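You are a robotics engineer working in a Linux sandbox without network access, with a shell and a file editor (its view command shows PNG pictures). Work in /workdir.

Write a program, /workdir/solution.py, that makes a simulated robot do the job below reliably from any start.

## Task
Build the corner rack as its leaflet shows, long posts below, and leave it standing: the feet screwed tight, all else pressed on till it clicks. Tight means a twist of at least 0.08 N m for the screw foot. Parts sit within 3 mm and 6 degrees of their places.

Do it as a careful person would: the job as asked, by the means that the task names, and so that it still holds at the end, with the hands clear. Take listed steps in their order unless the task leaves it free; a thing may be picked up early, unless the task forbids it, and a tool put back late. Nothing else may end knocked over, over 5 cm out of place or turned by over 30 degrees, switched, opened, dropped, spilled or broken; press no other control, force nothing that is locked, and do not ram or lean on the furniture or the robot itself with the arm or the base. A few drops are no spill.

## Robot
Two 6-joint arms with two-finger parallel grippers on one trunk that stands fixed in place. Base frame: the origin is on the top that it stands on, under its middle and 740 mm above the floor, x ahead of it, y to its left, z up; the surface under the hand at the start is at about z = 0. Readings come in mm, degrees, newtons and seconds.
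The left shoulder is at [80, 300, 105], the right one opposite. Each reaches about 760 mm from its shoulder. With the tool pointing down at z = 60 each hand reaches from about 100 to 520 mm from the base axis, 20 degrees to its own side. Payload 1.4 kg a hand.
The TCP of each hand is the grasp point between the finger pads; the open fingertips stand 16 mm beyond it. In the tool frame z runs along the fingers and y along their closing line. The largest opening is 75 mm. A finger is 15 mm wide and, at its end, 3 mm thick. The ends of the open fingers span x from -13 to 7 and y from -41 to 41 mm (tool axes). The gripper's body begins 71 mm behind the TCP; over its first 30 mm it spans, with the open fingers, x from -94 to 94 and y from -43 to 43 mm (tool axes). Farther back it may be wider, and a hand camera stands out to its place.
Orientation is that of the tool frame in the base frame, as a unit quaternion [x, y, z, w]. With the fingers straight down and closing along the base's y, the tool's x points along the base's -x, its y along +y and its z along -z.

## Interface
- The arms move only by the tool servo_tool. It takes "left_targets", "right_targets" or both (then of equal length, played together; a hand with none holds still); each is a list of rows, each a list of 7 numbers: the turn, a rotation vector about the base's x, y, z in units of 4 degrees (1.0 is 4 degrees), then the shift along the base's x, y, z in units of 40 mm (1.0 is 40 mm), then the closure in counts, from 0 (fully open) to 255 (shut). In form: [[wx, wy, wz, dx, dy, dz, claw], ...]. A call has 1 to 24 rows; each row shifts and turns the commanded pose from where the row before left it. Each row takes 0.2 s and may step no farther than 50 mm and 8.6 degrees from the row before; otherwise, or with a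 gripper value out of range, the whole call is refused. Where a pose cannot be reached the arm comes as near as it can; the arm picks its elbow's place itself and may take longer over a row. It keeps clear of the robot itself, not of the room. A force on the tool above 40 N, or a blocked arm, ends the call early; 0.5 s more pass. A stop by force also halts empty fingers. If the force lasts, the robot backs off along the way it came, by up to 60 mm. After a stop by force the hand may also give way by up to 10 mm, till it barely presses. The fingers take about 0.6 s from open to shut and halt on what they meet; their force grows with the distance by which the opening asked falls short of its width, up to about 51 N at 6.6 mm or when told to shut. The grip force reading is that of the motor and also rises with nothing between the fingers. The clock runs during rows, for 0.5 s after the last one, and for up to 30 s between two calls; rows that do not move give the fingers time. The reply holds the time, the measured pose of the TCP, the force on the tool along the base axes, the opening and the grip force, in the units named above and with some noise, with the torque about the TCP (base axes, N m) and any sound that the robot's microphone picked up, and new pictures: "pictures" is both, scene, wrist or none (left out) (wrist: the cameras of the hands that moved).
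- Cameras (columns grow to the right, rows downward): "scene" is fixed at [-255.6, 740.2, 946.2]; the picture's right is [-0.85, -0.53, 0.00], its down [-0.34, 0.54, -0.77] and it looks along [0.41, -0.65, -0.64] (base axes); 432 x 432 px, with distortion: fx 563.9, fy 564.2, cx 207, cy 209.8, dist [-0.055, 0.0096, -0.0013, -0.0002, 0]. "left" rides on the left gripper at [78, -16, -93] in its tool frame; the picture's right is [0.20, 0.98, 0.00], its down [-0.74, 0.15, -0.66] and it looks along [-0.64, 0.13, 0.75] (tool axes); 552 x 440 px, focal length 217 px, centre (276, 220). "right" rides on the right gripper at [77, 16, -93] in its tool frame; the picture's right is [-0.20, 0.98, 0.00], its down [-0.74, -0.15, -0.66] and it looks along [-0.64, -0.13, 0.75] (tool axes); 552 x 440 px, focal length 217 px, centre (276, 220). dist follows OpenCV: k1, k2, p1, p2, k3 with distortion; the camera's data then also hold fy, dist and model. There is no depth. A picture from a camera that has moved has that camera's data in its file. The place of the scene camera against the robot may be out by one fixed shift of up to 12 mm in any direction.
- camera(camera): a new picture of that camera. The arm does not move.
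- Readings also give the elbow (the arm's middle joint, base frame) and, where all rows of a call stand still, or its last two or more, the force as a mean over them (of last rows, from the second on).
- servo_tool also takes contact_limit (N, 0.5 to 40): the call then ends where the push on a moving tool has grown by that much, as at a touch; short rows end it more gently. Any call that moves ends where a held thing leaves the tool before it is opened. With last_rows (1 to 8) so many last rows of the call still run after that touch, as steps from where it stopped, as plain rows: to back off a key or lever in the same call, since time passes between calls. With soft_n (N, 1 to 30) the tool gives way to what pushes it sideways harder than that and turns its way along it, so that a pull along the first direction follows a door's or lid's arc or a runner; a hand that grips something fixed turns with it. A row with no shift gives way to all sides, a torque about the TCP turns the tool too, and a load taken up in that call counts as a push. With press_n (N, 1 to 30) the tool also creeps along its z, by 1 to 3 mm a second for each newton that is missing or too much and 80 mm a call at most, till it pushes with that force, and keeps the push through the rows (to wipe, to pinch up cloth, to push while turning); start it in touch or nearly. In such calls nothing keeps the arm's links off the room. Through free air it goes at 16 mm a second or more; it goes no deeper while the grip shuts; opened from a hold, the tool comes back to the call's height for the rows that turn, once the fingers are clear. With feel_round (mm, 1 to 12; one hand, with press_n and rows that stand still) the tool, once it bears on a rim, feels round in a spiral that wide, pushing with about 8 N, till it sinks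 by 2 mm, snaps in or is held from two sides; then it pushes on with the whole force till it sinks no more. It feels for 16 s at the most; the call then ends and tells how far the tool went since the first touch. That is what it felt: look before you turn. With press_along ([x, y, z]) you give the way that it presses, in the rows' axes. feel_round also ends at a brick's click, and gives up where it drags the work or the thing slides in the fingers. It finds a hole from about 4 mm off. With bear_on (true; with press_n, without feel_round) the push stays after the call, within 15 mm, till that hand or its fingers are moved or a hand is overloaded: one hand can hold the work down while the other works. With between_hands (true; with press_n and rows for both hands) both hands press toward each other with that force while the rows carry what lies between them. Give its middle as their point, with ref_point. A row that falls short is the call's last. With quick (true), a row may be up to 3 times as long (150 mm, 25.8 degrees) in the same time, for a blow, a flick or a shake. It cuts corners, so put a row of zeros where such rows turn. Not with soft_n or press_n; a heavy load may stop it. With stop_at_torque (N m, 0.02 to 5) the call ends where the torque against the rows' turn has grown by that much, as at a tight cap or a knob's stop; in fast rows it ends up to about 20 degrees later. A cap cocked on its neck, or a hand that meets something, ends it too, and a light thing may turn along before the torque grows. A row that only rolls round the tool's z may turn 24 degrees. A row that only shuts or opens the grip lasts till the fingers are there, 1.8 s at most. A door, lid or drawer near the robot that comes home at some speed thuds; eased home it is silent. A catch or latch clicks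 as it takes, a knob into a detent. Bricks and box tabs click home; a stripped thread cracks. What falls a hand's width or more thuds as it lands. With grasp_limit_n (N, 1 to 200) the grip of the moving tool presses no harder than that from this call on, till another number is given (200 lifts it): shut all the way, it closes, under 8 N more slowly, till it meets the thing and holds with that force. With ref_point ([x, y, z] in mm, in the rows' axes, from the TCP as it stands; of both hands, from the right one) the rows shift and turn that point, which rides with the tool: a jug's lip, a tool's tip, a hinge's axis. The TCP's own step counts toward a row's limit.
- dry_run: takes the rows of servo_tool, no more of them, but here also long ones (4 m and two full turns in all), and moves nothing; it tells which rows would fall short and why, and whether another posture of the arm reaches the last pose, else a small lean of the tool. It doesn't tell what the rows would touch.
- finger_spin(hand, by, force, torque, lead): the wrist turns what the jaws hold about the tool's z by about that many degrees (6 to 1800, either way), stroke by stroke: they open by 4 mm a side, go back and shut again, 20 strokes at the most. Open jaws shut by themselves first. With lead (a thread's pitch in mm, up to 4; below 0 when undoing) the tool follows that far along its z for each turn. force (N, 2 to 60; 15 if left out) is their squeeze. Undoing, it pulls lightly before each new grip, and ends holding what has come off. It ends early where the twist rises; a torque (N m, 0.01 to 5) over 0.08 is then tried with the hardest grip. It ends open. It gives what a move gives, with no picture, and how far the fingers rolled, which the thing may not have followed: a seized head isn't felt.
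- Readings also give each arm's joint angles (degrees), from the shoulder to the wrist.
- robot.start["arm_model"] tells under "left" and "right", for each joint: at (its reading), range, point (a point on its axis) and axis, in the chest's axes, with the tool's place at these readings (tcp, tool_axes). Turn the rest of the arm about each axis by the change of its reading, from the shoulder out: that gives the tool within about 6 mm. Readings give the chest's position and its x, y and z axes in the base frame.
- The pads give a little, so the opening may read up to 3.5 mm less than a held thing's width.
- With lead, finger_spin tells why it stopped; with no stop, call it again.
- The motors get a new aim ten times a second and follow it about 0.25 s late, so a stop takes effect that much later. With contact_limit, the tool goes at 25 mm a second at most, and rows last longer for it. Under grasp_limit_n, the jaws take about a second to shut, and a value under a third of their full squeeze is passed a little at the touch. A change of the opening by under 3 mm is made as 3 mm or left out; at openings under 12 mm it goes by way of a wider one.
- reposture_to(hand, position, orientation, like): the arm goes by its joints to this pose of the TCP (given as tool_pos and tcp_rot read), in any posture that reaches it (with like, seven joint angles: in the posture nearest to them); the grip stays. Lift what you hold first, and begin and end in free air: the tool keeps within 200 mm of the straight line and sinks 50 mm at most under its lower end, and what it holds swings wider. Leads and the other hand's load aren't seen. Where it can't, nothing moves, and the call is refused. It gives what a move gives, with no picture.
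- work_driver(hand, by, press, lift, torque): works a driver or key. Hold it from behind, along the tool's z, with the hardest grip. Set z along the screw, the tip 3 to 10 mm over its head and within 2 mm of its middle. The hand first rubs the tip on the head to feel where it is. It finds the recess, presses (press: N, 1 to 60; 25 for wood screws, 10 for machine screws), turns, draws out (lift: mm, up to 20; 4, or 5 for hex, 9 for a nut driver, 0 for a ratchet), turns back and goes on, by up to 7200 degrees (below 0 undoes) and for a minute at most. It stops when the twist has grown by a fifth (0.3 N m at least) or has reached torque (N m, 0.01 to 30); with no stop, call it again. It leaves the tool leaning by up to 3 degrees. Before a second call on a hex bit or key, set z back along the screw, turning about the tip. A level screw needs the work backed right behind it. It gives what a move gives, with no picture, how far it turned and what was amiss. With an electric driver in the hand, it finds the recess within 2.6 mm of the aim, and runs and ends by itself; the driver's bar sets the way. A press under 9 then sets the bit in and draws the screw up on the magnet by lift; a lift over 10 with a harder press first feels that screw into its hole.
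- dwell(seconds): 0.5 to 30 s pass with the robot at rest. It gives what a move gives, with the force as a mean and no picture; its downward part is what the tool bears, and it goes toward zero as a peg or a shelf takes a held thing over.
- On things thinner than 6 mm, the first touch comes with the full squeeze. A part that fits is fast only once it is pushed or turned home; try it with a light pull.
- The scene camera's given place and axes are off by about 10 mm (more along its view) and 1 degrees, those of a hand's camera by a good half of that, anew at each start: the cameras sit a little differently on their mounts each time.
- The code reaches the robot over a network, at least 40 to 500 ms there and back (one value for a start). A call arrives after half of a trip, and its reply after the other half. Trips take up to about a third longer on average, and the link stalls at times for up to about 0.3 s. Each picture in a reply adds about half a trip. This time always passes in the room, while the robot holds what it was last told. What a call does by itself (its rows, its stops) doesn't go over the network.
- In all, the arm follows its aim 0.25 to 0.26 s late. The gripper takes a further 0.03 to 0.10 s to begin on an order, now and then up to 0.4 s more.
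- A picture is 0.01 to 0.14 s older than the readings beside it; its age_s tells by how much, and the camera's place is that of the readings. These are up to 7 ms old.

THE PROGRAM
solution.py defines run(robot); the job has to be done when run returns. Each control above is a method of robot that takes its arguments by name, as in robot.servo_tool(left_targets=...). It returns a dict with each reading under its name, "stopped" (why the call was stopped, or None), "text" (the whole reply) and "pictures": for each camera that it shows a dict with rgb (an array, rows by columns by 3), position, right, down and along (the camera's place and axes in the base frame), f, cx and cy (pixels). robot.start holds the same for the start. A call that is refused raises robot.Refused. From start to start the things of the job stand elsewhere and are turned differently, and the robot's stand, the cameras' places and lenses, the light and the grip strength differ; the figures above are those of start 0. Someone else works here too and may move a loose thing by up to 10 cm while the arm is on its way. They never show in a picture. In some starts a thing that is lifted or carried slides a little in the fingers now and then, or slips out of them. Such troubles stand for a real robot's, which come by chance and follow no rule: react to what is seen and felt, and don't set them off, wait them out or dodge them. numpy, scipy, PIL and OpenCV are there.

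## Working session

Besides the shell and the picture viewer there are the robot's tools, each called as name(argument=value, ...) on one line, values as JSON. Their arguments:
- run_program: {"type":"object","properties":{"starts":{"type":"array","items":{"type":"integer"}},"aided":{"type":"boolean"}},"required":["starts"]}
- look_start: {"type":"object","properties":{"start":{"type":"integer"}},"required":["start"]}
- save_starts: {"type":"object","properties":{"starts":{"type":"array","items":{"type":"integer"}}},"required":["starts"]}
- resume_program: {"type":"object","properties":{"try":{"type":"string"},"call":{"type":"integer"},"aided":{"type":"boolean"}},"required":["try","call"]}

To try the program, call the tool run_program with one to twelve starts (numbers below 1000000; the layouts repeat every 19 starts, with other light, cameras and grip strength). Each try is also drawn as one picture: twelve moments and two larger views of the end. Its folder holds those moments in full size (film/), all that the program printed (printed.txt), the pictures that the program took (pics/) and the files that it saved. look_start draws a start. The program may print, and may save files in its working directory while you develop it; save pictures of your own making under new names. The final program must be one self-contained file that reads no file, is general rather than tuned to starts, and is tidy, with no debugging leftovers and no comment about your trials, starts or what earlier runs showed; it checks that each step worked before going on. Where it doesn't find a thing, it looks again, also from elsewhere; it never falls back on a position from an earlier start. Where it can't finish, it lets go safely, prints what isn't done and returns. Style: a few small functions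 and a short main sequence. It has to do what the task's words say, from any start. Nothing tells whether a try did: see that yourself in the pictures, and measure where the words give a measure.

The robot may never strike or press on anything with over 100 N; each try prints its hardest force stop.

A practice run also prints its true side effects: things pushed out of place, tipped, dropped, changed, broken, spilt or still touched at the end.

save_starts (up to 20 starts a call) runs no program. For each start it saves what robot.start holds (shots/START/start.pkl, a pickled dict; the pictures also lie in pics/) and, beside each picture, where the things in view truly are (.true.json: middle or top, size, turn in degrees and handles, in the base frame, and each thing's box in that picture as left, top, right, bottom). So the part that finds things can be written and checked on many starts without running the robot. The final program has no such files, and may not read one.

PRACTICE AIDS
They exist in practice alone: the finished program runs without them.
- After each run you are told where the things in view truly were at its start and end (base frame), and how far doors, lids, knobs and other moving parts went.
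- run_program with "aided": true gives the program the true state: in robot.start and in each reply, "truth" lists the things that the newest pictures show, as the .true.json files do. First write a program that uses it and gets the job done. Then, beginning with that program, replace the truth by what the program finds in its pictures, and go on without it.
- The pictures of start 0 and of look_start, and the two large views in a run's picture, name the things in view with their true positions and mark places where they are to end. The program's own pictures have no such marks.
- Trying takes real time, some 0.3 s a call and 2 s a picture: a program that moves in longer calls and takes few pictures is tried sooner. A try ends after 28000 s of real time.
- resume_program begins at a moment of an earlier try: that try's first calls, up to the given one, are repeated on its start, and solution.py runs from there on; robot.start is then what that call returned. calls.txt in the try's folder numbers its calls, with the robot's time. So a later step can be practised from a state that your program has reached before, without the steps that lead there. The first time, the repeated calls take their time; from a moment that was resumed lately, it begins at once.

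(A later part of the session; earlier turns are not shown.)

View /workdir/v/s0.png

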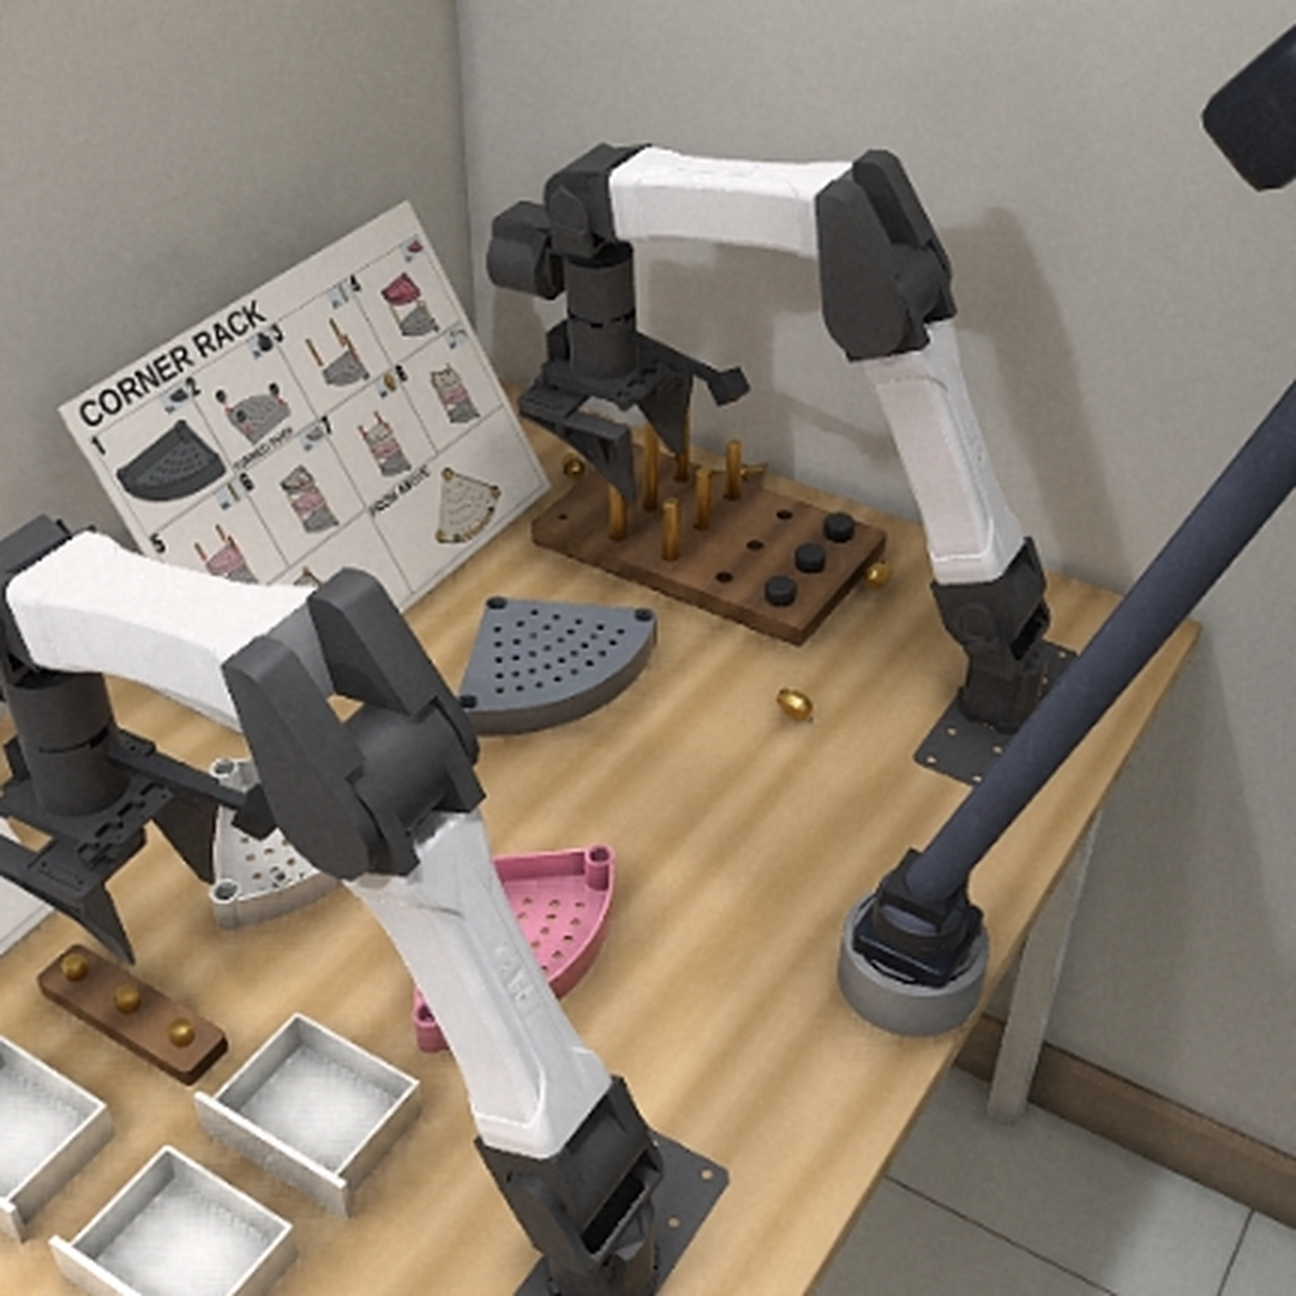

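View /workdir/v/all.png

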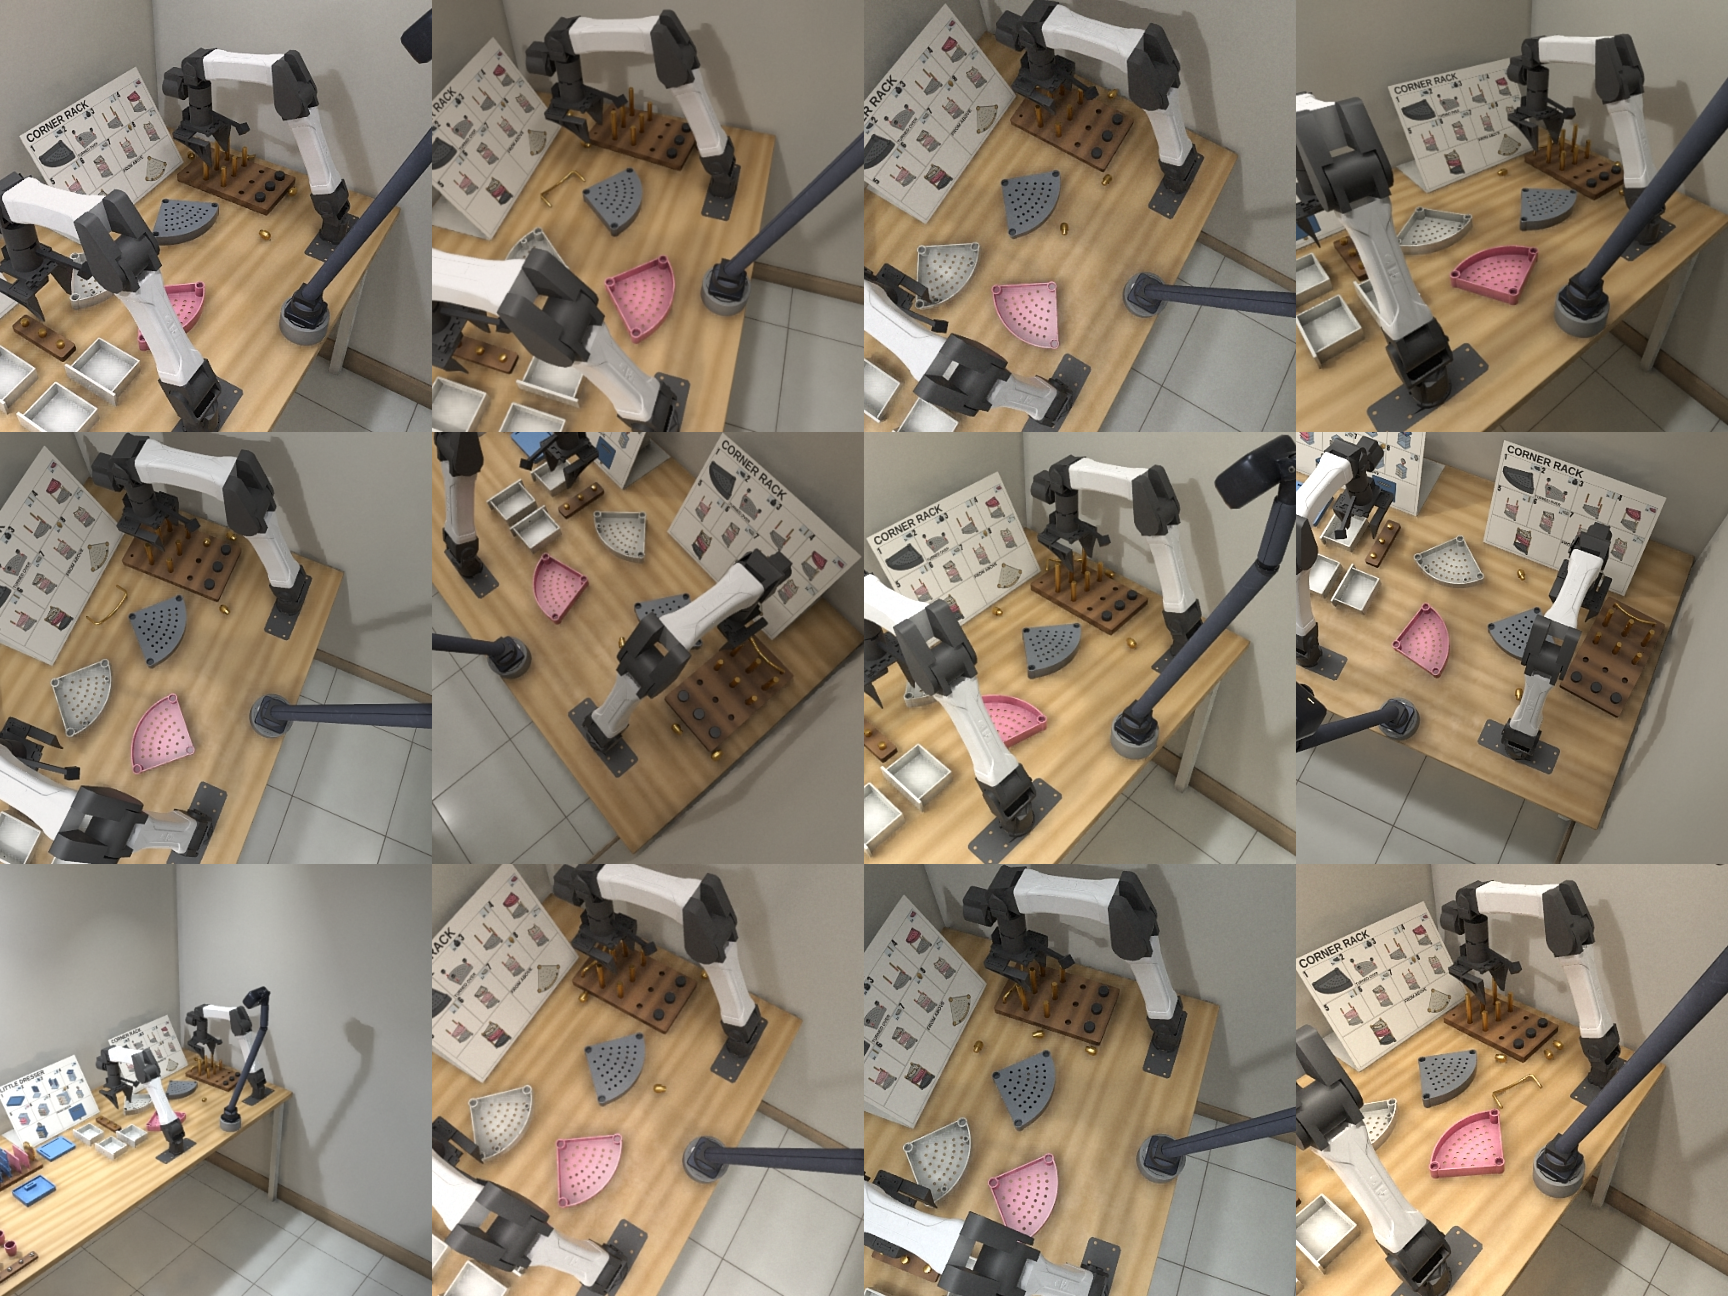

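```bash
cd /workdir; cat > solution.py <<'E'
import numpy as np, pickle
from scipy.spatial.transform import Rotation as Rot
DOWN=np.array([[-1,0,0],[0,1,0],[0,0,-1.]])
def Rz(a): return Rot.from_euler('z',a,degrees=True).as_matrix()
def Ry(a): return Rot.from_euler('y',a,degrees=True).as_matrix()
def run(robot):
    last={'r':robot.start}
    def pose(h):
        r=last['r']; return np.array(r[h+'_tool_pos']),Rot.from_quat(r[h+'_tcp_rot']).as_matrix()
    def go(h,p,R,claw=0,pics='wrist',it=1):
        for i in range(it):
            p0,R0=pose(h)
            d=np.array(p)-p0; w=Rot.from_matrix(R@R0.T).as_rotvec(degrees=True)
            n=int(max(1,np.ceil(np.linalg.norm(d)/30),np.ceil(np.linalg.norm(w)/7)))
            rows=[list(w/n/4)+list(d/n/40)+[claw]]*n
            r=robot.servo_tool(**{h+'_targets':rows},pictures=pics if i==it-1 else 'none')
            last['r']=r
            p1,R1=pose(h)
            print('go',p,'got',p1,'rot err',Rot.from_matrix(R@R1.T).as_rotvec(degrees=True).round(2),r['stopped'],r['time'],r[h+'_joint angles'],r[h+'_ft_force'])
        return r
    r=go('right',[397,-297,260],DOWN)
    print(r['text']); print({k:v for k,v in r.items() if k not in('pictures','text')})
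    for i in range(3):
        r=robot.servo_tool(right_targets=[[0]*7]*2); last['r']=r; print(pose('right')[0],r['time'])
    go('right',[440,-200,230],Ry(-20)@DOWN,it=3)
    go('right',[500,-150,240],Ry(-10)@DOWN,it=2)
    go('right',[500,-280,240],Ry(-10)@DOWN,it=2)
    go('right',[480,-280,150],Ry(-10)@DOWN,it=2)
    go('right',[480,-150,150],Ry(-10)@DOWN,it=2)
    go('right',[400,-135,100],DOWN,it=2)
    go('right',[330,-135,130],Ry(30)@DOWN,it=2)
    go('right',[300,-135,200],Ry(30)@DOWN,it=2)
    go('right',[300,-360,200],Ry(30)@DOWN,it=2)
    go('right',[200,-200,60],Ry(10)@DOWN,it=2)
    go('right',[200,-200,200],Ry(10)@DOWN,it=1)
    go('left',[397,297,200],DOWN)
    go('left',[440,130,100],DOWN,it=2)
    go('left',[260,130,100],DOWN,it=2)
E
```

```text
(no output)
```

run_program(starts=[0], aided=true)

```text
start 0: the program ran to its end; ended at 49 s after 31 calls; force stops 0; side effects: none; picture: runs/003_start0/film.png
truly, at the start (base frame, mm): grey corner tray middle [407.0, -135.0, 15.0], turned 70.0 degrees; screw foot middle [270.0, -304.0, 23.0], turned -90.0 degrees; screw foot middle [270.0, -360.0, 23.0], turned -90.0 degrees; screw foot middle [270.0, -416.0, 23.0], turned -90.0 degrees; long post middle [438.0, -304.0, 59.0], turned -90.0 degrees; long post middle [438.0, -360.0, 59.0], turned -90.0 degrees; long post middle [438.0, -416.0, 59.0], turned -90.0 degrees; pink corner tray middle [267.0, 128.0, 15.0], turned -95.0 degrees; short post middle [382.0, -304.0, 43.0], turned -90.0 degrees; short post middle [382.0, -360.0, 43.0], turned -90.0 degrees; short post middle [382.0, -416.0, 43.0], turned -90.0 degrees; white corner tray middle [461.0, 124.0, 15.0], turned -92.0 degrees; post finial middle [545.0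, -390.0, 11.0], turned 137.0 degrees; post finial middle [199.0, -200.0, 11.0], turned -10.0 degrees; post finial middle [218.0, -394.0, 11.0], turned -96.0 degrees; guard rail middle [451.0, -480.0, 4.0], turned 177.0 degrees
truly, at the end (base frame, mm): grey corner tray middle [407.0, -135.0, 15.0], turned 70.0 degrees; screw foot middle [270.0, -304.0, 23.0], turned -90.0 degrees; screw foot middle [270.0, -360.0, 23.0], turned -90.0 degrees; screw foot middle [270.0, -416.0, 23.0], turned -90.0 degrees; long post middle [438.0, -304.0, 59.0], turned -90.0 degrees; long post middle [438.0, -360.0, 59.0], turned -90.0 degrees; long post middle [438.0, -416.0, 59.0], turned -90.0 degrees; pink corner tray middle [267.0, 128.0, 15.0], turned -95.0 degrees; short post middle [382.0, -304.0, 43.0], turned -90.0 degrees; white corner tray middle [461.0, 124.0, 15.0], turned -92.0 degrees; post finial middle [545.0, -390.0, 11.0], turned 137.0 degrees; post finial middle [199.0, -200.0, 11.0], turned -10.0 degrees; post finial middle [218.0, -394.0, 11.0], turned -96.0 degrees; guard rail middle [451.0, -480.0, 4.0], turned 177.0 degrees; little drawer middle [270.0, 314.0, 19.0], turned -180.0 degrees; drawer knob middle [380.0, 320.0, 20.0], turned -90.0 degrees
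05] None 21.0 [14.5, 42.6, 0.0, 39.4, 87.7, 92.1, 14.3] [7.5, 1.3, 3.6]
go [480, -150, 150] got [ 477.8 -179.1  147.3] rot err [-0.57  0.44 -0.05] None 22.1 [15.5, 43.0, 0.0, 39.0, 87.8, 92.2, 15.3] [-2.6, -1.8, -1.8]
go [400, -135, 100] got [ 399.7 -135.2   98.7] rot err [ 0.46 -0.34 -0.23] None 24.2 [23.4, 34.1, 0.0, 66.3, 80.1, 90.4, 23.3] [6.1, 3.1, 2.3]
go [400, -135, 100] got [ 399.3 -133.9   98.9] rot err [ 0.   -0.11  0.11] None 25.4 [23.4, 33.7, 0.0, 66.8, 79.7, 90.0, 23.5] [-3.6, -2.6, -1.3]
go [330, -135, 130] got [ 381.2 -133.5  109. ] rot err [-0.16 23.46  0.28] None 27.0 [23.3, 35.8, 0.0, 62.6, 87.5, 87.2, 23.4] [4.8, 2.0, 1.7]
go [330, -135, 130] got [ 380.7 -133.8  108.8] rot err [-0.27 23.23  0.31] None 28.2 [23.3, 35.9, 0.0, 62.6, 87.7, 87.0, 23.4] [-1.4, -0.1, -0.6]
go [300, -135, 200] got [ 379.1 -133.2  107.9] rot err [-0.19 22.89  0.17] None 29.6 [23.4, 35.8, 0.0, 63.0, 87.6, 87.0, 23.4] [8.3, 3.1, 3.1]
go [300, -135, 200] got [ 376.8 -135.   106.5] rot err [-0.13 22.2   0.39] None 30.8 [23.2, 35.7, 0.0, 63.6, 87.7, 86.7, 23.3] [-0.7, -0.5, -0.6]
go [300, -360, 200] got [ 373.  -141.4  108.7] rot err [-0.27 21.86  0.31] None 32.2 [22.5, 34.5, 0.0, 65.3, 87.6, 86.6, 22.5] [3.1, 1.3, 1.2]
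go [300, -360, 200] got [ 369.5 -150.1  110.7] rot err [-0.24 21.51  0.42] None 33.5 [21.5, 33.1, 0.0, 67.0, 87.7, 86.5, 21.6] [3.2, 2.4, 1.7]
go [200, -200, 60] got [ 200.4 -201.2   63.7] rot err [-0.22  0.02  0.13] None 36.1 [24.8, -3.3, 0.0, 124.5, 67.7, 85.6, 24.5] [3.8, 0.7, 1.4]
go [200, -200, 60] got [ 199.2 -199.    60.7] rot err [-0.22  0.24  0.13] None 37.4 [25.5, -3.2, 0.0, 125.1, 66.9, 85.6, 25.2] [-0.3, -1.3, 0.9]
go [200, -200, 200] got [ 200.4 -199.5  146.5] rot err [-0.01 -0.44 -0.11] None 39.4 [25.2, -5.1, 0.0, 107.3, 87.3, 85.6, 24.8] [-0.1, 1.1, -1.3]
go [397, 297, 200] got [396.1 296.9 150.4] rot err [ 0.34 -0.23  0.11] None 41.0 [0.4, 25.5, 0.0, 67.5, 87.3, 89.7, 0.3] [-3.1, -0.8, -2.9]
go [440, 130, 100] got [438.7 131.3 103.9] rot err [0.11 0.46 0.  ] None 43.5 [21.8, 44.8, 0.0, 47.1, 87.6, 90.1, 21.7] [-0.4, -0.2, 0.7]
go [440, 130, 100] got [440.2 129.6  99.3] rot err [0.   0.   0.11] None 44.6 [21.9, 46.1, 0.0, 45.9, 88.0, 90.0, 21.8] [2.4, -0.6, 0.9]
go [260, 130, 100] got [262.1 130.7  99.4] rot err [-0.46 -0.57  0.  ] None 47.3 [34.5, 6.7, 0.0, 103.4, 70.6, 90.0, 34.5] [3.9, -1.8, 1.0]
go [260, 130, 100] got [259.3 129.9  99.1] rot err [ 0.11  0.   -0.34] None 48.5 [34.9, 5.7, 0.0, 104.5, 69.8, 89.9, 35.3] [1.5, -1.3, 1.2]
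```

```bash
cd /workdir; head -c 5000 runs/003_start0/printed.txt; ls runs/003_start0 runs/003_start0/pics runs/003_start0/film; head -20 runs/003_start0/calls.txt | cut -c1-300
```

```text
go [397, -297, 260] got [ 396.  -295.9  147. ] rot err [-0.23 -1.03 -0.11] None 1.2 [0.5, 26.0, 0.0, 67.7, 87.3, 89.8, 0.4] [-0.8, -0.5, -0.8]
time: 1.2
left_tool_pos: [396.7, 296.3, 117.0]
left_tcp_rot: [0.001, 1.0, -0.003, -0.008]
left_ft_force: [0.8, -0.1, -0.7]
left_ft_torque: [0.01, 0.02, -0.03]
left_gripper_width: 75.0
left_grip_force: 0.0
left_joint angles: [0.5, 25.2, 0.0, 75.6, 80.0, 89.7, 0.4]
left_elbow: [192.1, 299.0, 344.0]
right_tool_pos: [396.0, -295.9, 147.0]
right_tcp_rot: [-0.001, 1.0, 0.002, -0.009]
right_ft_force: [-0.8, -0.5, -0.8]
right_ft_torque: [0.01, -0.02, -0.01]
right_gripper_width: 75.0
right_grip_force: 0.0
right_joint angles: [0.5, 26.0, 0.0, 67.7, 87.3, 89.8, 0.4]
right_elbow: [196.0, -299.0, 342.0]
right hand out of reach, approached as far as the arm can: row 2 (row 2: joint 4 at its end (1 is at the shoulder); short by 28.0 mm and 0.0 degrees)
right joints allow a turn about the tool's z of: [120.0, -120.0]
chest position: [0.1, 0.0, 105.0]
chest axes: [[1.0, 0.0, 0.0], [0.0, 1.0, 0.0], [0.0, 0.0, 1.0]]
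{'stopped': None, 'time': 1.2, 'left_tool_pos': [396.7, 296.3, 117.0], 'left_tcp_rot': [0.001, 1.0, -0.003, -0.008], 'left_ft_force': [0.8, -0.1, -0.7], 'left_ft_torque': [0.01, 0.02, -0.03], 'left_gripper_width': 75.0, 'left_grip_force': 0.0, 'left_joint angles': [0.5, 25.2, 0.0, 75.6, 80.0, 89.7, 0.4], 'left_elbow': [192.1, 299.0, 344.0], 'right_tool_pos': [396.0, -295.9, 147.0], 'right_tcp_rot': [-0.001, 1.0, 0.002, -0.009], 'right_ft_force': [-0.8, -0.5, -0.8], 'right_ft_torque': [0.01, -0.02, -0.01], 'right_gripper_width': 75.0, 'right_grip_force': 0.0, 'right_joint angles': [0.5, 26.0, 0.0, 67.7, 87.3, 89.8, 0.4], 'right_elbow': [196.0, -299.0, 342.0], 'right hand out of reach, approached as far as the arm can': 'row 2 (row 2: joint 4 at its end (1 is at the shoulder); short by 28.0 mm and 0.0 degrees)', "right joints allow a turn about the tool's z of": [120.0, -120.0], 'chest position': [0.1, 0.0, 105.0], 'chest axes': [[1.0, 0.0, 0.0], [0.0, 1.0, 0.0], [0.0, 0.0, 1.0]], 'truth': [{'name': 'grey corner tray', 'centre': [407.0, -135.0, 15.0], 'size': [203.0, 148.0, 30.0], 'yaw': 70.0, 'tilt': 180, 'foot_top_z': [0.0, 30.0]}, {'name': 'screw foot', 'centre': [270.0, -304.0, 23.0], 'size': [28.0, 28.0, 28.0], 'yaw': -90.0, 'tilt': 180, 'foot_top_z': [9.0, 37.0]}, {'name': 'screw foot', 'centre': [270.0, -360.0, 23.0], 'size': [28.0, 28.0, 28.0], 'yaw': -90.0, 'tilt': 180, 'foot_top_z': [9.0, 37.0]}, {'name': 'screw foot', 'centre': [270.0, -416.0, 23.0], 'size': [28.0, 28.0, 28.0], 'yaw': -90.0, 'tilt': 180, 'foot_top_z': [9.0, 37.0]}, {'name': 'long post', 'centre': [438.0, -304.0, 59.0], 'size': [14.0, 14.0, 108.0], 'yaw': -90.0, 'tilt': 0, 'foot_top_z': [5.0, 113.0]}, {'name': 'long post', 'centre': [438.0, -360.0, 59.0], 'size': [14.0, 14.0, 108.0], 'yaw': -90.0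, 'tilt': 0, 'foot_top_z': [5.0, 113.0]}, {'name': 'long post', 'centre': [438.0, -416.0, 59.0], 'size': [14.0, 14.0, 108.0], 'yaw': -90.0, 'tilt': 0, 'foot_top_z': [5.0, 113.0]}, {'name': 'pink corner tray', 'centre': [267.0, 128.0, 15.0], 'size': [203.0, 148.0, 30.0], 'yaw': -95.0, 'tilt': 0, 'foot_top_z': [0.0, 30.0]}, {'name': 'short post', 'centre': [382.0, -304.0, 43.0], 'size': [14.0, 14.0, 76.0], 'yaw': -90.0, 'tilt': 0, 'foot_top_z': [5.0, 81.0]}, {'name': 'short post', 'centre': [382.0, -360.0, 43.0], 'size': [14.0, 14.0, 76.0], 'yaw': -90.0, 'tilt': 0, 'foot_top_z': [5.0, 81.0]}, {'name': 'short post', 'centre': [382.0, -416.0, 43.0], 'size': [14.0, 14.0, 76.0], 'yaw': -90.0, 'tilt': 0, 'foot_top_z': [5.0, 81.0]}, {'name': 'white corner tray', 'centre': [461.0, 124.0, 15.0], 'size': [203.0, 148.0, 30.0], 'yaw': -92.0, 'tilt': 0, 'foot_top_z': [0.0, 30.0]}, {'name': 'post finial', 'centre': [545.0, -390.0, 11.0], 'size': [21.0, 21.0, 30.0], 'yaw': 137.0, 'tilt': 90, 'foot_top_z': [0.0, 21.0]}, {'name': 'post finial', 'centre': [199.0, -200.0, 11.0], 'size': [21.0, 21.0, 30.0], 'yaw': -10.0, 'tilt': 90, 'foot_top_z': [0.0, 21.0]}, {'name': 'post finial', 'centre': [218.0, -394.0, 11.0], 'size': [21.0, 21.0, 30.0], 'yaw': -96.0, 'tilt': 90, 'foot_top_z': [0.0, 21.0]}, {'name': 'guard rail', 'centre': [451.0, -480.0, 4.0], 'size': [127.0, 24.0, 50.0], 'yaw': 177.0, 'tilt': 71, 'foot_top_z': [-17.0, 25.0]}]}
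[ 396.1 -295.9  147.1] 2.9
[ 396.1 -295.9  147.1] 4.3
[ 396.1 -295.9  147.1] 5.7
go [440, -200, 230] got [ 439.4 -201.6  232.1] rot err [-0.25  0.15  0.07] None 7.7 [15.1, 25.9, 0.0, 46.7, 87.7, 95.0, 14.3] [-8.5, -2.5, -6.7]
go [440, -200, 230] got [ 439.1 -200.1  231.2] rot err [-0.25  0.15  0.07] None 8.9 [15.3, 25.8, 0.0, 47.0, 87.5, 95.0, 14.5] [2.5, 0.0, 2.4]
go [440, -200, 230] got [ 440.5 -199.5  229.3] rot err [ 0.13  0.15 -0.09] None 10.1 [15.5, 26.3, 0.0, 46.7, 87.6, 95.4, 14.5] [-4.0, -1.4, -3.9]
go [500, -150, 240] got [ 440.5 -199.6  229.4] rot err [ 0.12 10.15 -0.1 ] None 11.5 [15.5, 26.3, 0.0, 46.7, 87.6, 95.4, 14.5] [-2.7, -1.6, -2.0]
go [500, -150, 240] got [ 440.6 -198.2  228.7] runs/003_start0:
calls.txt
film
film.png
pics
printed.txt
solution.py

runs/003_start0/film:
00_0s.png
01_6s.png
02_12s.png
03_12s.png
04_18s.png
05_24s.png
06_30s.png
07_36s.png
08_43s.png
09_43s.png
10_48s.png
11_49s.png

runs/003_start0/pics:
000_left.json
000_left.png
000_right.json
000_right.png
000_scene.json
000_scene.png
001_right.json
001_right.png
008_right.json
008_right.png
011_right.json
011_right.png
013_right.json
013_right.png
016_right.json
016_right.png
018_right.json
018_right.png
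021_right.json
021_right.png
023_right.json
023_right.png
026_right.json
026_right.png
028_right.json
028_right.png
031_right.json
031_right.png
032_right.json
032_right.png
033_left.json
033_left.png
036_left.json
036_left.png
038_left.json
038_left.png
1 1.2 s servo_tool
2 2.9 s servo_tool
3 4.3 s servo_tool
4 5.7 s servo_tool
5 7.7 s servo_tool
6 8.9 s servo_tool
7 10.1 s servo_tool
8 11.5 s servo_tool
9 12.7 s servo_tool
10 14.2 s servo_tool
11 15.4 s servo_tool
12 17.6 s servo_tool
13 18.9 s servo_tool
14 21.0 s servo_tool
15 22.1 s servo_tool
16 24.2 s servo_tool
17 25.4 s servo_tool
18 27.0 s servo_tool
19 28.2 s servo_tool
20 29.6 s servo_tool
```

View /workdir/runs/003_start0/film.png

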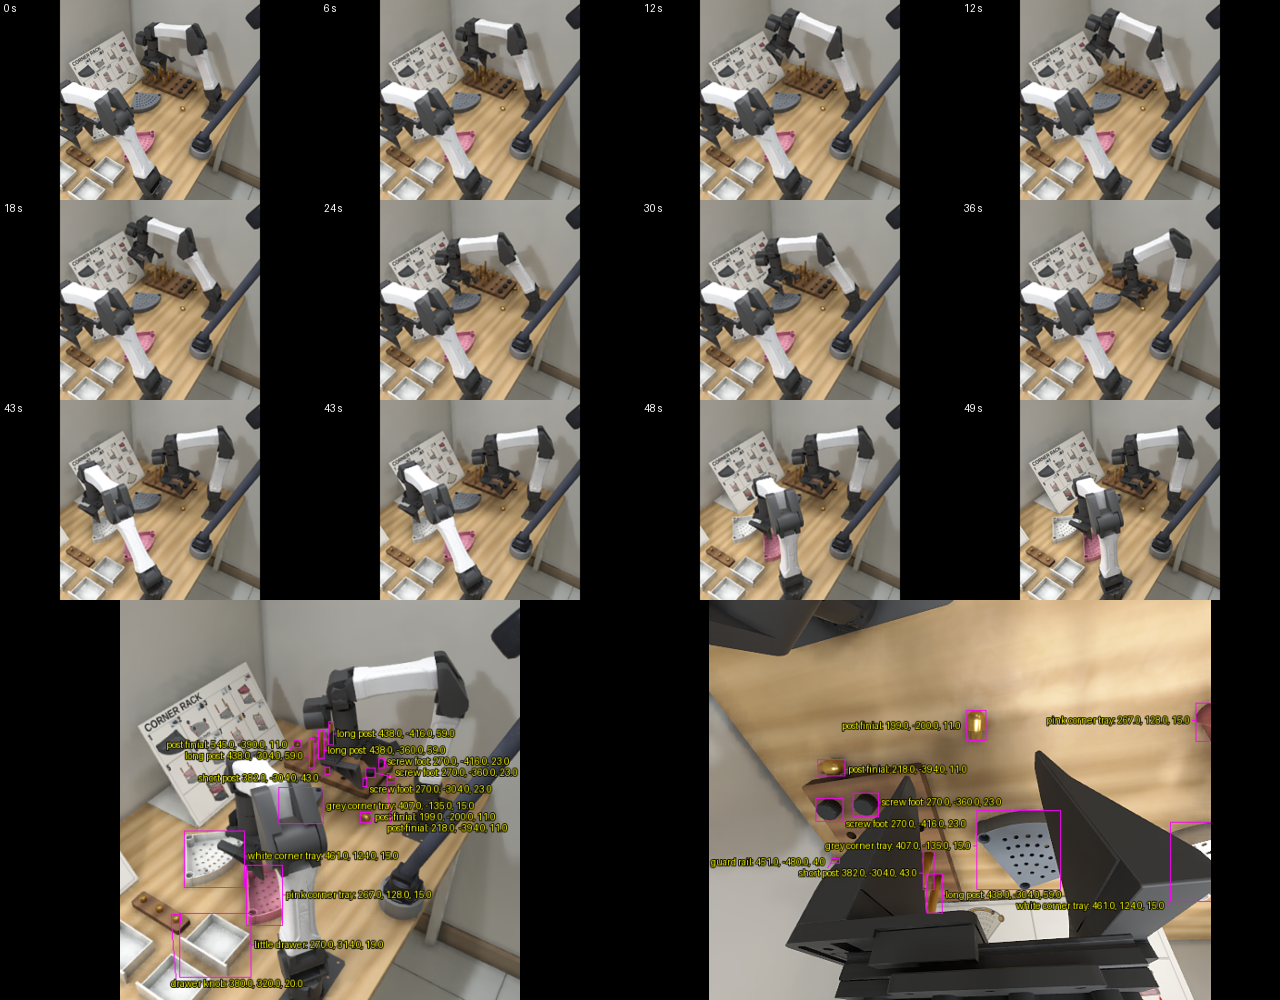

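```bash
cd /workdir; cat > mont.py <<'E'
import sys
from PIL import Image, ImageDraw
# usage: mont.py out cols scale rot files...
out,cols,sc,rot=sys.argv[1],int(sys.argv[2]),float(sys.argv[3]),int(sys.argv[4])
fs=sys.argv[5:]
ims=[Image.open(f).convert('RGB').rotate(rot,expand=True) for f in fs]
ims=[i.resize((int(i.width*sc),int(i.height*sc)),Image.LANCZOS) for i in ims]
w=max(i.width for i in ims);h=max(i.height for i in ims)
W=Image.new('RGB',(w*cols,h*((len(ims)+cols-1)//cols)))
for k,i in enumerate(ims):
    ImageDraw.Draw(i).text((3,3),fs[k].split('/')[-1],fill=(255,255,0))
    W.paste(i,(w*(k%cols),h*(k//cols)))
W.save(out)
E
P=runs/003_start0/pics; python3 mont.py v/m.png 3 1 180 $P/008_right.png $P/016_right.png $P/018_right.png $P/021_right.png $P/023_right.png $P/031_right.png $P/036_left.png $P/038_left.png $P/013_right.png
```

```text
(no output)
```

View /workdir/v/m.png

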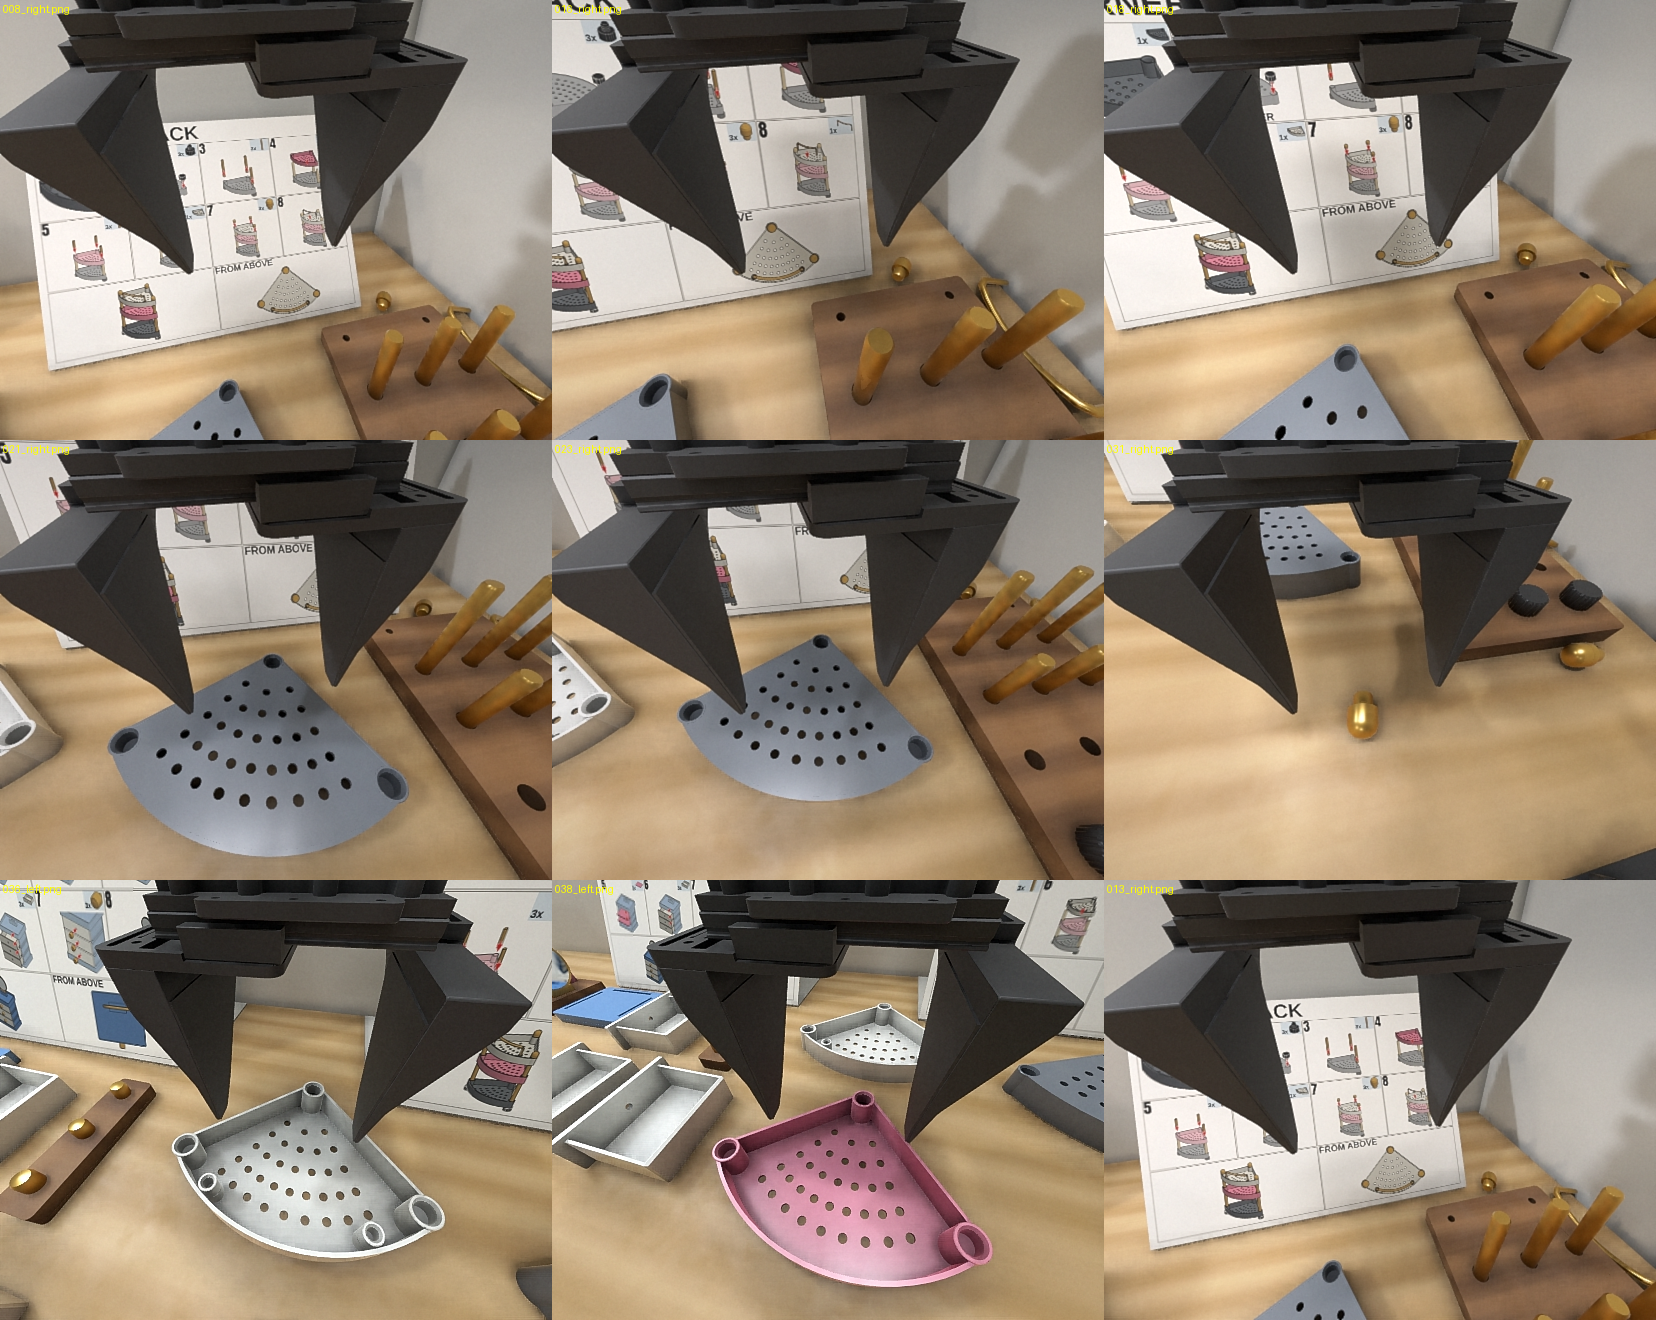

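```bash
cd /workdir; cat > kin.py <<'E'
import numpy as np, pickle
from scipy.spatial.transform import Rotation as Rot
def rv(w): return Rot.from_rotvec(w).as_matrix()
def Rz(a): return Rot.from_euler('z',a,degrees=True).as_matrix()
def Ry(a): return Rot.from_euler('y',a,degrees=True).as_matrix()
def Rx(a): return Rot.from_euler('x',a,degrees=True).as_matrix()
DOWN=np.diag([-1.,1,-1])
J=[0,1,3,4,5,6]
def rod(a,t):
    K=np.array([[0,-a[2],a[1]],[a[2],0,-a[0]],[-a[1],a[0],0]])
    return np.eye(3)+np.sin(t)*K+(1-np.cos(t))*K@K
class Kin:
    def __init__(s,start,h):
        m=start['arm_model'][h]; c=np.array([0,0,105.])
        s.at=np.array(m['at'])[J]; s.rng=np.array(m['range'])[J]
        s.pt=np.array(m['point'])[J]+c; s.ax=np.array(m['axis'])[J]; s.ax/=np.linalg.norm(s.ax,axis=1)[:,None]
        s.p0=np.array(m['tcp'])+c; s.R0=Rot.from_matrix(np.array(m['tool_axes']).T).as_matrix()
    def fk(s,q,full=False):
        R=np.eye(3);t=np.zeros(3);P=[];A=[]
        for a,p,d in zip(s.ax,s.pt,np.radians(q-s.at)):
            P.append(R@p+t);A.append(R@a)
            Q=rod(a,d); t=t+R@(p-Q@p); R=R@Q
        p=R@s.p0+t; R=R@s.R0
        return (p,R,np.array(P),np.array(A)) if full else (p,R)
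    def ik(s,p,R,q=None):
        q=s.at.copy() if q is None else np.array(q,float)
        for i in range(60):
            p1,R1,P,A=s.fk(q,True)
            e=np.r_[p-p1,200*Rot.from_matrix(R@R1.T).as_rotvec()]
            if np.abs(e).max()<.01: break
            Jm=np.r_[np.cross(A,p1-P).T,200*A.T]
            d=np.degrees(np.linalg.solve(Jm.T@Jm+25*np.eye(6),Jm.T@e))
            q=q+d*min(1,20/np.abs(d).max())
        return q,(min((q-s.rng[:,0]).min(),(s.rng[:,1]-q).min()) if np.abs(e).max()<.5 else -99)
if __name__=='__main__':
    st=pickle.load(open('shots/0/start.pkl','rb'))
    k=Kin(st,'right')
    print(k.fk(np.array([25.5, -3.2,125.1, 66.9, 85.6, 25.2])), 'expect 199.2 -199 60.7')
    print(k.fk(np.array([15.5, 26.3, 46.7, 87.6, 95.4, 14.5])), 'expect 440.5 -199.5 229.3')
    print('min tilt by r (from base axis) and z')
    rs=list(range(100,620,40)); print('    ',*['%4d'%r for r in rs])
    for z in [10,30,60,100,130,160,190,220,250,280,310,340]:
        row=[]
        for r in rs:
            ok=[t for t in range(-45,91,5) if k.ik(np.array([60+r,-300,z]),Ry(-t)@DOWN)[1]>1]
            row.append('%4d'%ok[0] if ok else '   -')
        print('%4d'%z,*row)
    print('max tilt')
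    for z in [10,60,130,190,250,310]:
        row=[]
        for r in rs:
            ok=[t for t in range(-45,121,5) if k.ik(np.array([60+r,-300,z]),Ry(-t)@DOWN)[1]>1]
            row.append('%4d'%ok[-1] if ok else '   -')
        print('%4d'%z,*row)
E
time python3 kin.py
```

```text
(array([ 199.16319023, -198.78799157,   60.6312224 ]), array([[-9.85328201e-01,  9.39867201e-04, -1.70667667e-01],
       [ 3.42653943e-04,  9.99993715e-01,  3.52869826e-03],
       [ 1.70669911e-01,  3.41844596e-03, -9.85322331e-01]])) expect 199.2 -199 60.7
(array([ 440.40173159, -199.34871421,  229.60800097]), array([[-9.39028690e-01, -8.60461907e-04,  3.43837721e-01],
       [-1.76588441e-03,  9.99995749e-01, -2.32015811e-03],
       [-3.43834263e-01, -2.78587271e-03, -9.39026218e-01]])) expect 440.5 -199.5 229.3
min tilt by r (from base axis) and z
      100  140  180  220  260  300  340  380  420  460  500  540  580
  10  -45  -45  -45  -40  -35  -25  -20  -15   -5    0   10   20   30
  30  -45  -45  -45  -35  -30  -25  -20  -10   -5    5   10   20   30
  60  -45  -45  -35  -30  -25  -20  -15   -5    0    5   15   25   30
 100  -25  -25  -25  -20  -15  -10   -5    0    5   10   20   25   35
 130   -5  -10  -10  -10  -10   -5    0    5   10   15   20   30   40
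 160   10    0    0    0    0    0    5   10   15   20   25   35   40
 190   25   15   10    5    5   10   10   15   20   25   30   40   45
 220   35   25   15   15   15   15   15   20   25   30   35   40   50
 250   40   30   25   20   20   20   25   25   30   35   40   45   55
 280   45   40   35   30   30   30   30   30   35   40   45   50   60
 310   50   45   40   35   35   35   35   35   40   45   50   55   65
 340   60   50   45   45   40   40   40   45   45   50   55   60   70
max tilt
  10   35   45   50   50   55   65   75   75   80   85   85   90   95
  60   40   50   60   65   65   70   80   85   85   90   90   95  100
 130   55   60   65   80   85   85   95   95   95  100  100  100  105
 190   65   70   75   85   95  100  105  105  105  105  105  110  110
 250   75   80   90  100  110  115  115  115  115  115  115  115  120
 310   90   95  100  120  120  120  120  120  120  120  120  120  120
real	0m47.579s
user	0m46.957s
sys	0m0.080s
```

```bash
cd /workdir; cat > devlib.py <<'E'
import numpy as np, pickle
from scipy.spatial.transform import Rotation as Rot
DOWN=np.diag([-1.,1,-1])
def Rz(a): return Rot.from_euler('z',a,degrees=True).as_matrix()
def Ry(a): return Rot.from_euler('y',a,degrees=True).as_matrix()
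def Rx(a): return Rot.from_euler('x',a,degrees=True).as_matrix()
class Dev:
    def __init__(s,robot):
        s.robot=robot; s.r=robot.start; s.log=[]; s.claw={'left':0,'right':0}
        s.keep(s.r,'start')
    def keep(s,r,tag=''):
        s.r=r; s.log.append(dict(r,tag=tag)); return r
    def pose(s,h):
        r=s.r; return np.array(r[h+'_tool_pos']),Rot.from_quat(r[h+'_tcp_rot']).as_matrix()
    def radial(s,h,p,tilt=0,roll=0,side=0):
        a=np.degrees(np.arctan2(p[1]-(300 if h=='left' else -300),p[0]-60))
        return Rz(a)@Ry(-tilt)@Rx(side)@DOWN@Rz(roll)
    def go(s,h,p,R,claw=None,pics='wrist',tag='',v=30,**kw):
        if claw is not None: s.claw[h]=claw
        p0,R0=s.pose(h)
        d=np.array(p)-p0; w=Rot.from_matrix(R@R0.T).as_rotvec(degrees=True)
        n=int(min(22,max(1,np.ceil(np.linalg.norm(d)/v),np.ceil(np.linalg.norm(w)/7))))
        rows=[list(w/n/4)+list(d/n/40)+[s.claw[h]]]*n+[[0]*6+[s.claw[h]]]
        r=s.keep(s.robot.servo_tool(**{h+'_targets':rows},pictures=pics,**kw),tag)
        p1,R1=s.pose(h)
        print(len(s.log)-1,h,'go',np.round(p),'got',p1,'rot err',Rot.from_matrix(R@R1.T).as_rotvec(degrees=True).round(1),r['stopped'],r['time'],r[h+'_ft_force'],[v for k,v in r.items() if 'reach' in k])
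        return r
    def save(s):
        pickle.dump(s.log,open('log.pkl','wb'))
E
cat devlib.py > solution.py; cat >> solution.py <<'E'
def run(robot):
    D=Dev(robot)
    def g(h,p,tilt=0,roll=0,side=0,**k): return D.go(h,p,D.radial(h,p,tilt,roll,side),**k)
    g('right',[397,-297,160],10,pics='none')
    D.go('right',[480,-200,260],Ry(-55)@DOWN,tag='leaf')
    D.go('right',[560,-130,260],Ry(-60)@DOWN,tag='leaf')
    D.go('right',[560,-270,260],Ry(-60)@DOWN,tag='leaf')
    D.go('right',[530,-270,190],Ry(-55)@DOWN,tag='leaf')
    D.go('right',[530,-130,190],Ry(-55)@DOWN,tag='leaf')
    for p,t,r,sd in [([420,-135,160],20,0,0),([420,-135,100],20,0,0),([430,-135,80],10,0,0),([430,-135,100],35,0,0),([400,-135,110],5,0,0),([400,-135,110],5,45,0),([400,-135,110],5,90,0),([400,-135,110],5,0,0),([400,-135,110],5,-45,0),([400,-135,110],5,-90,0),([400,-135,110],10,0,20),([400,-135,110],10,0,-20),([380,-180,220],25,0,0),([300,-135,140],0,0,0),([250,-100,140],0,0,0),([250,-50,140],0,40,0),([330,-50,140],5,40,0),([300,0,140],5,0,0),([400,-80,250],35,0,0)]:
        g('right',p,t,r,sd,tag='tray')
    g('right',[300,-250,140],0,pics='none')
    for i in range(12):
        r=D.keep(robot.servo_tool(right_targets=[[0,0,0,0.5/40,0,0,0]],pictures='none')); print(r['right_tool_pos'],r['right_ft_force'])
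    for i in range(12):
        r=D.keep(robot.servo_tool(right_targets=[[0,0,0,0,0.5/40,0,0]],pictures='none')); print(r['right_tool_pos'],r['right_ft_force'])
    for i in range(12):
        r=D.keep(robot.servo_tool(right_targets=[[0,0,0,0,0,-0.5/40,0]],pictures='none')); print(r['right_tool_pos'],r['right_ft_force'])
    g('right',[250,-360,100],0,tag='feet')
    g('right',[270,-360,60],10,tag='feet')
    g('right',[270,-360,150],10,pics='none')
    g('left',[397,297,160],10,pics='none')
    for p,t,r,sd in [([480,130,160],25,0,0),([480,130,90],20,0,0),([470,130,70],10,0,0),([470,130,110],40,0,0),([440,130,100],10,45,0),([440,130,100],10,-45,0),([440,130,100],10,-90,0),([350,130,140],5,0,0),([280,130,140],0,0,0),([280,130,80],10,0,0),([280,130,100],30,0,0),([280,130,100],0,60,0),([280,130,100],0,-60,0),([280,130,100],0,0,20),([280,130,100],0,0,-20),([300,130,220],20,0,0),([350,-50,150],25,0,0),([380,-120,120],25,0,0)]:
        g('left',p,t,r,sd,tag='tray')
    D.save()
E
```

```text
(no output)
```

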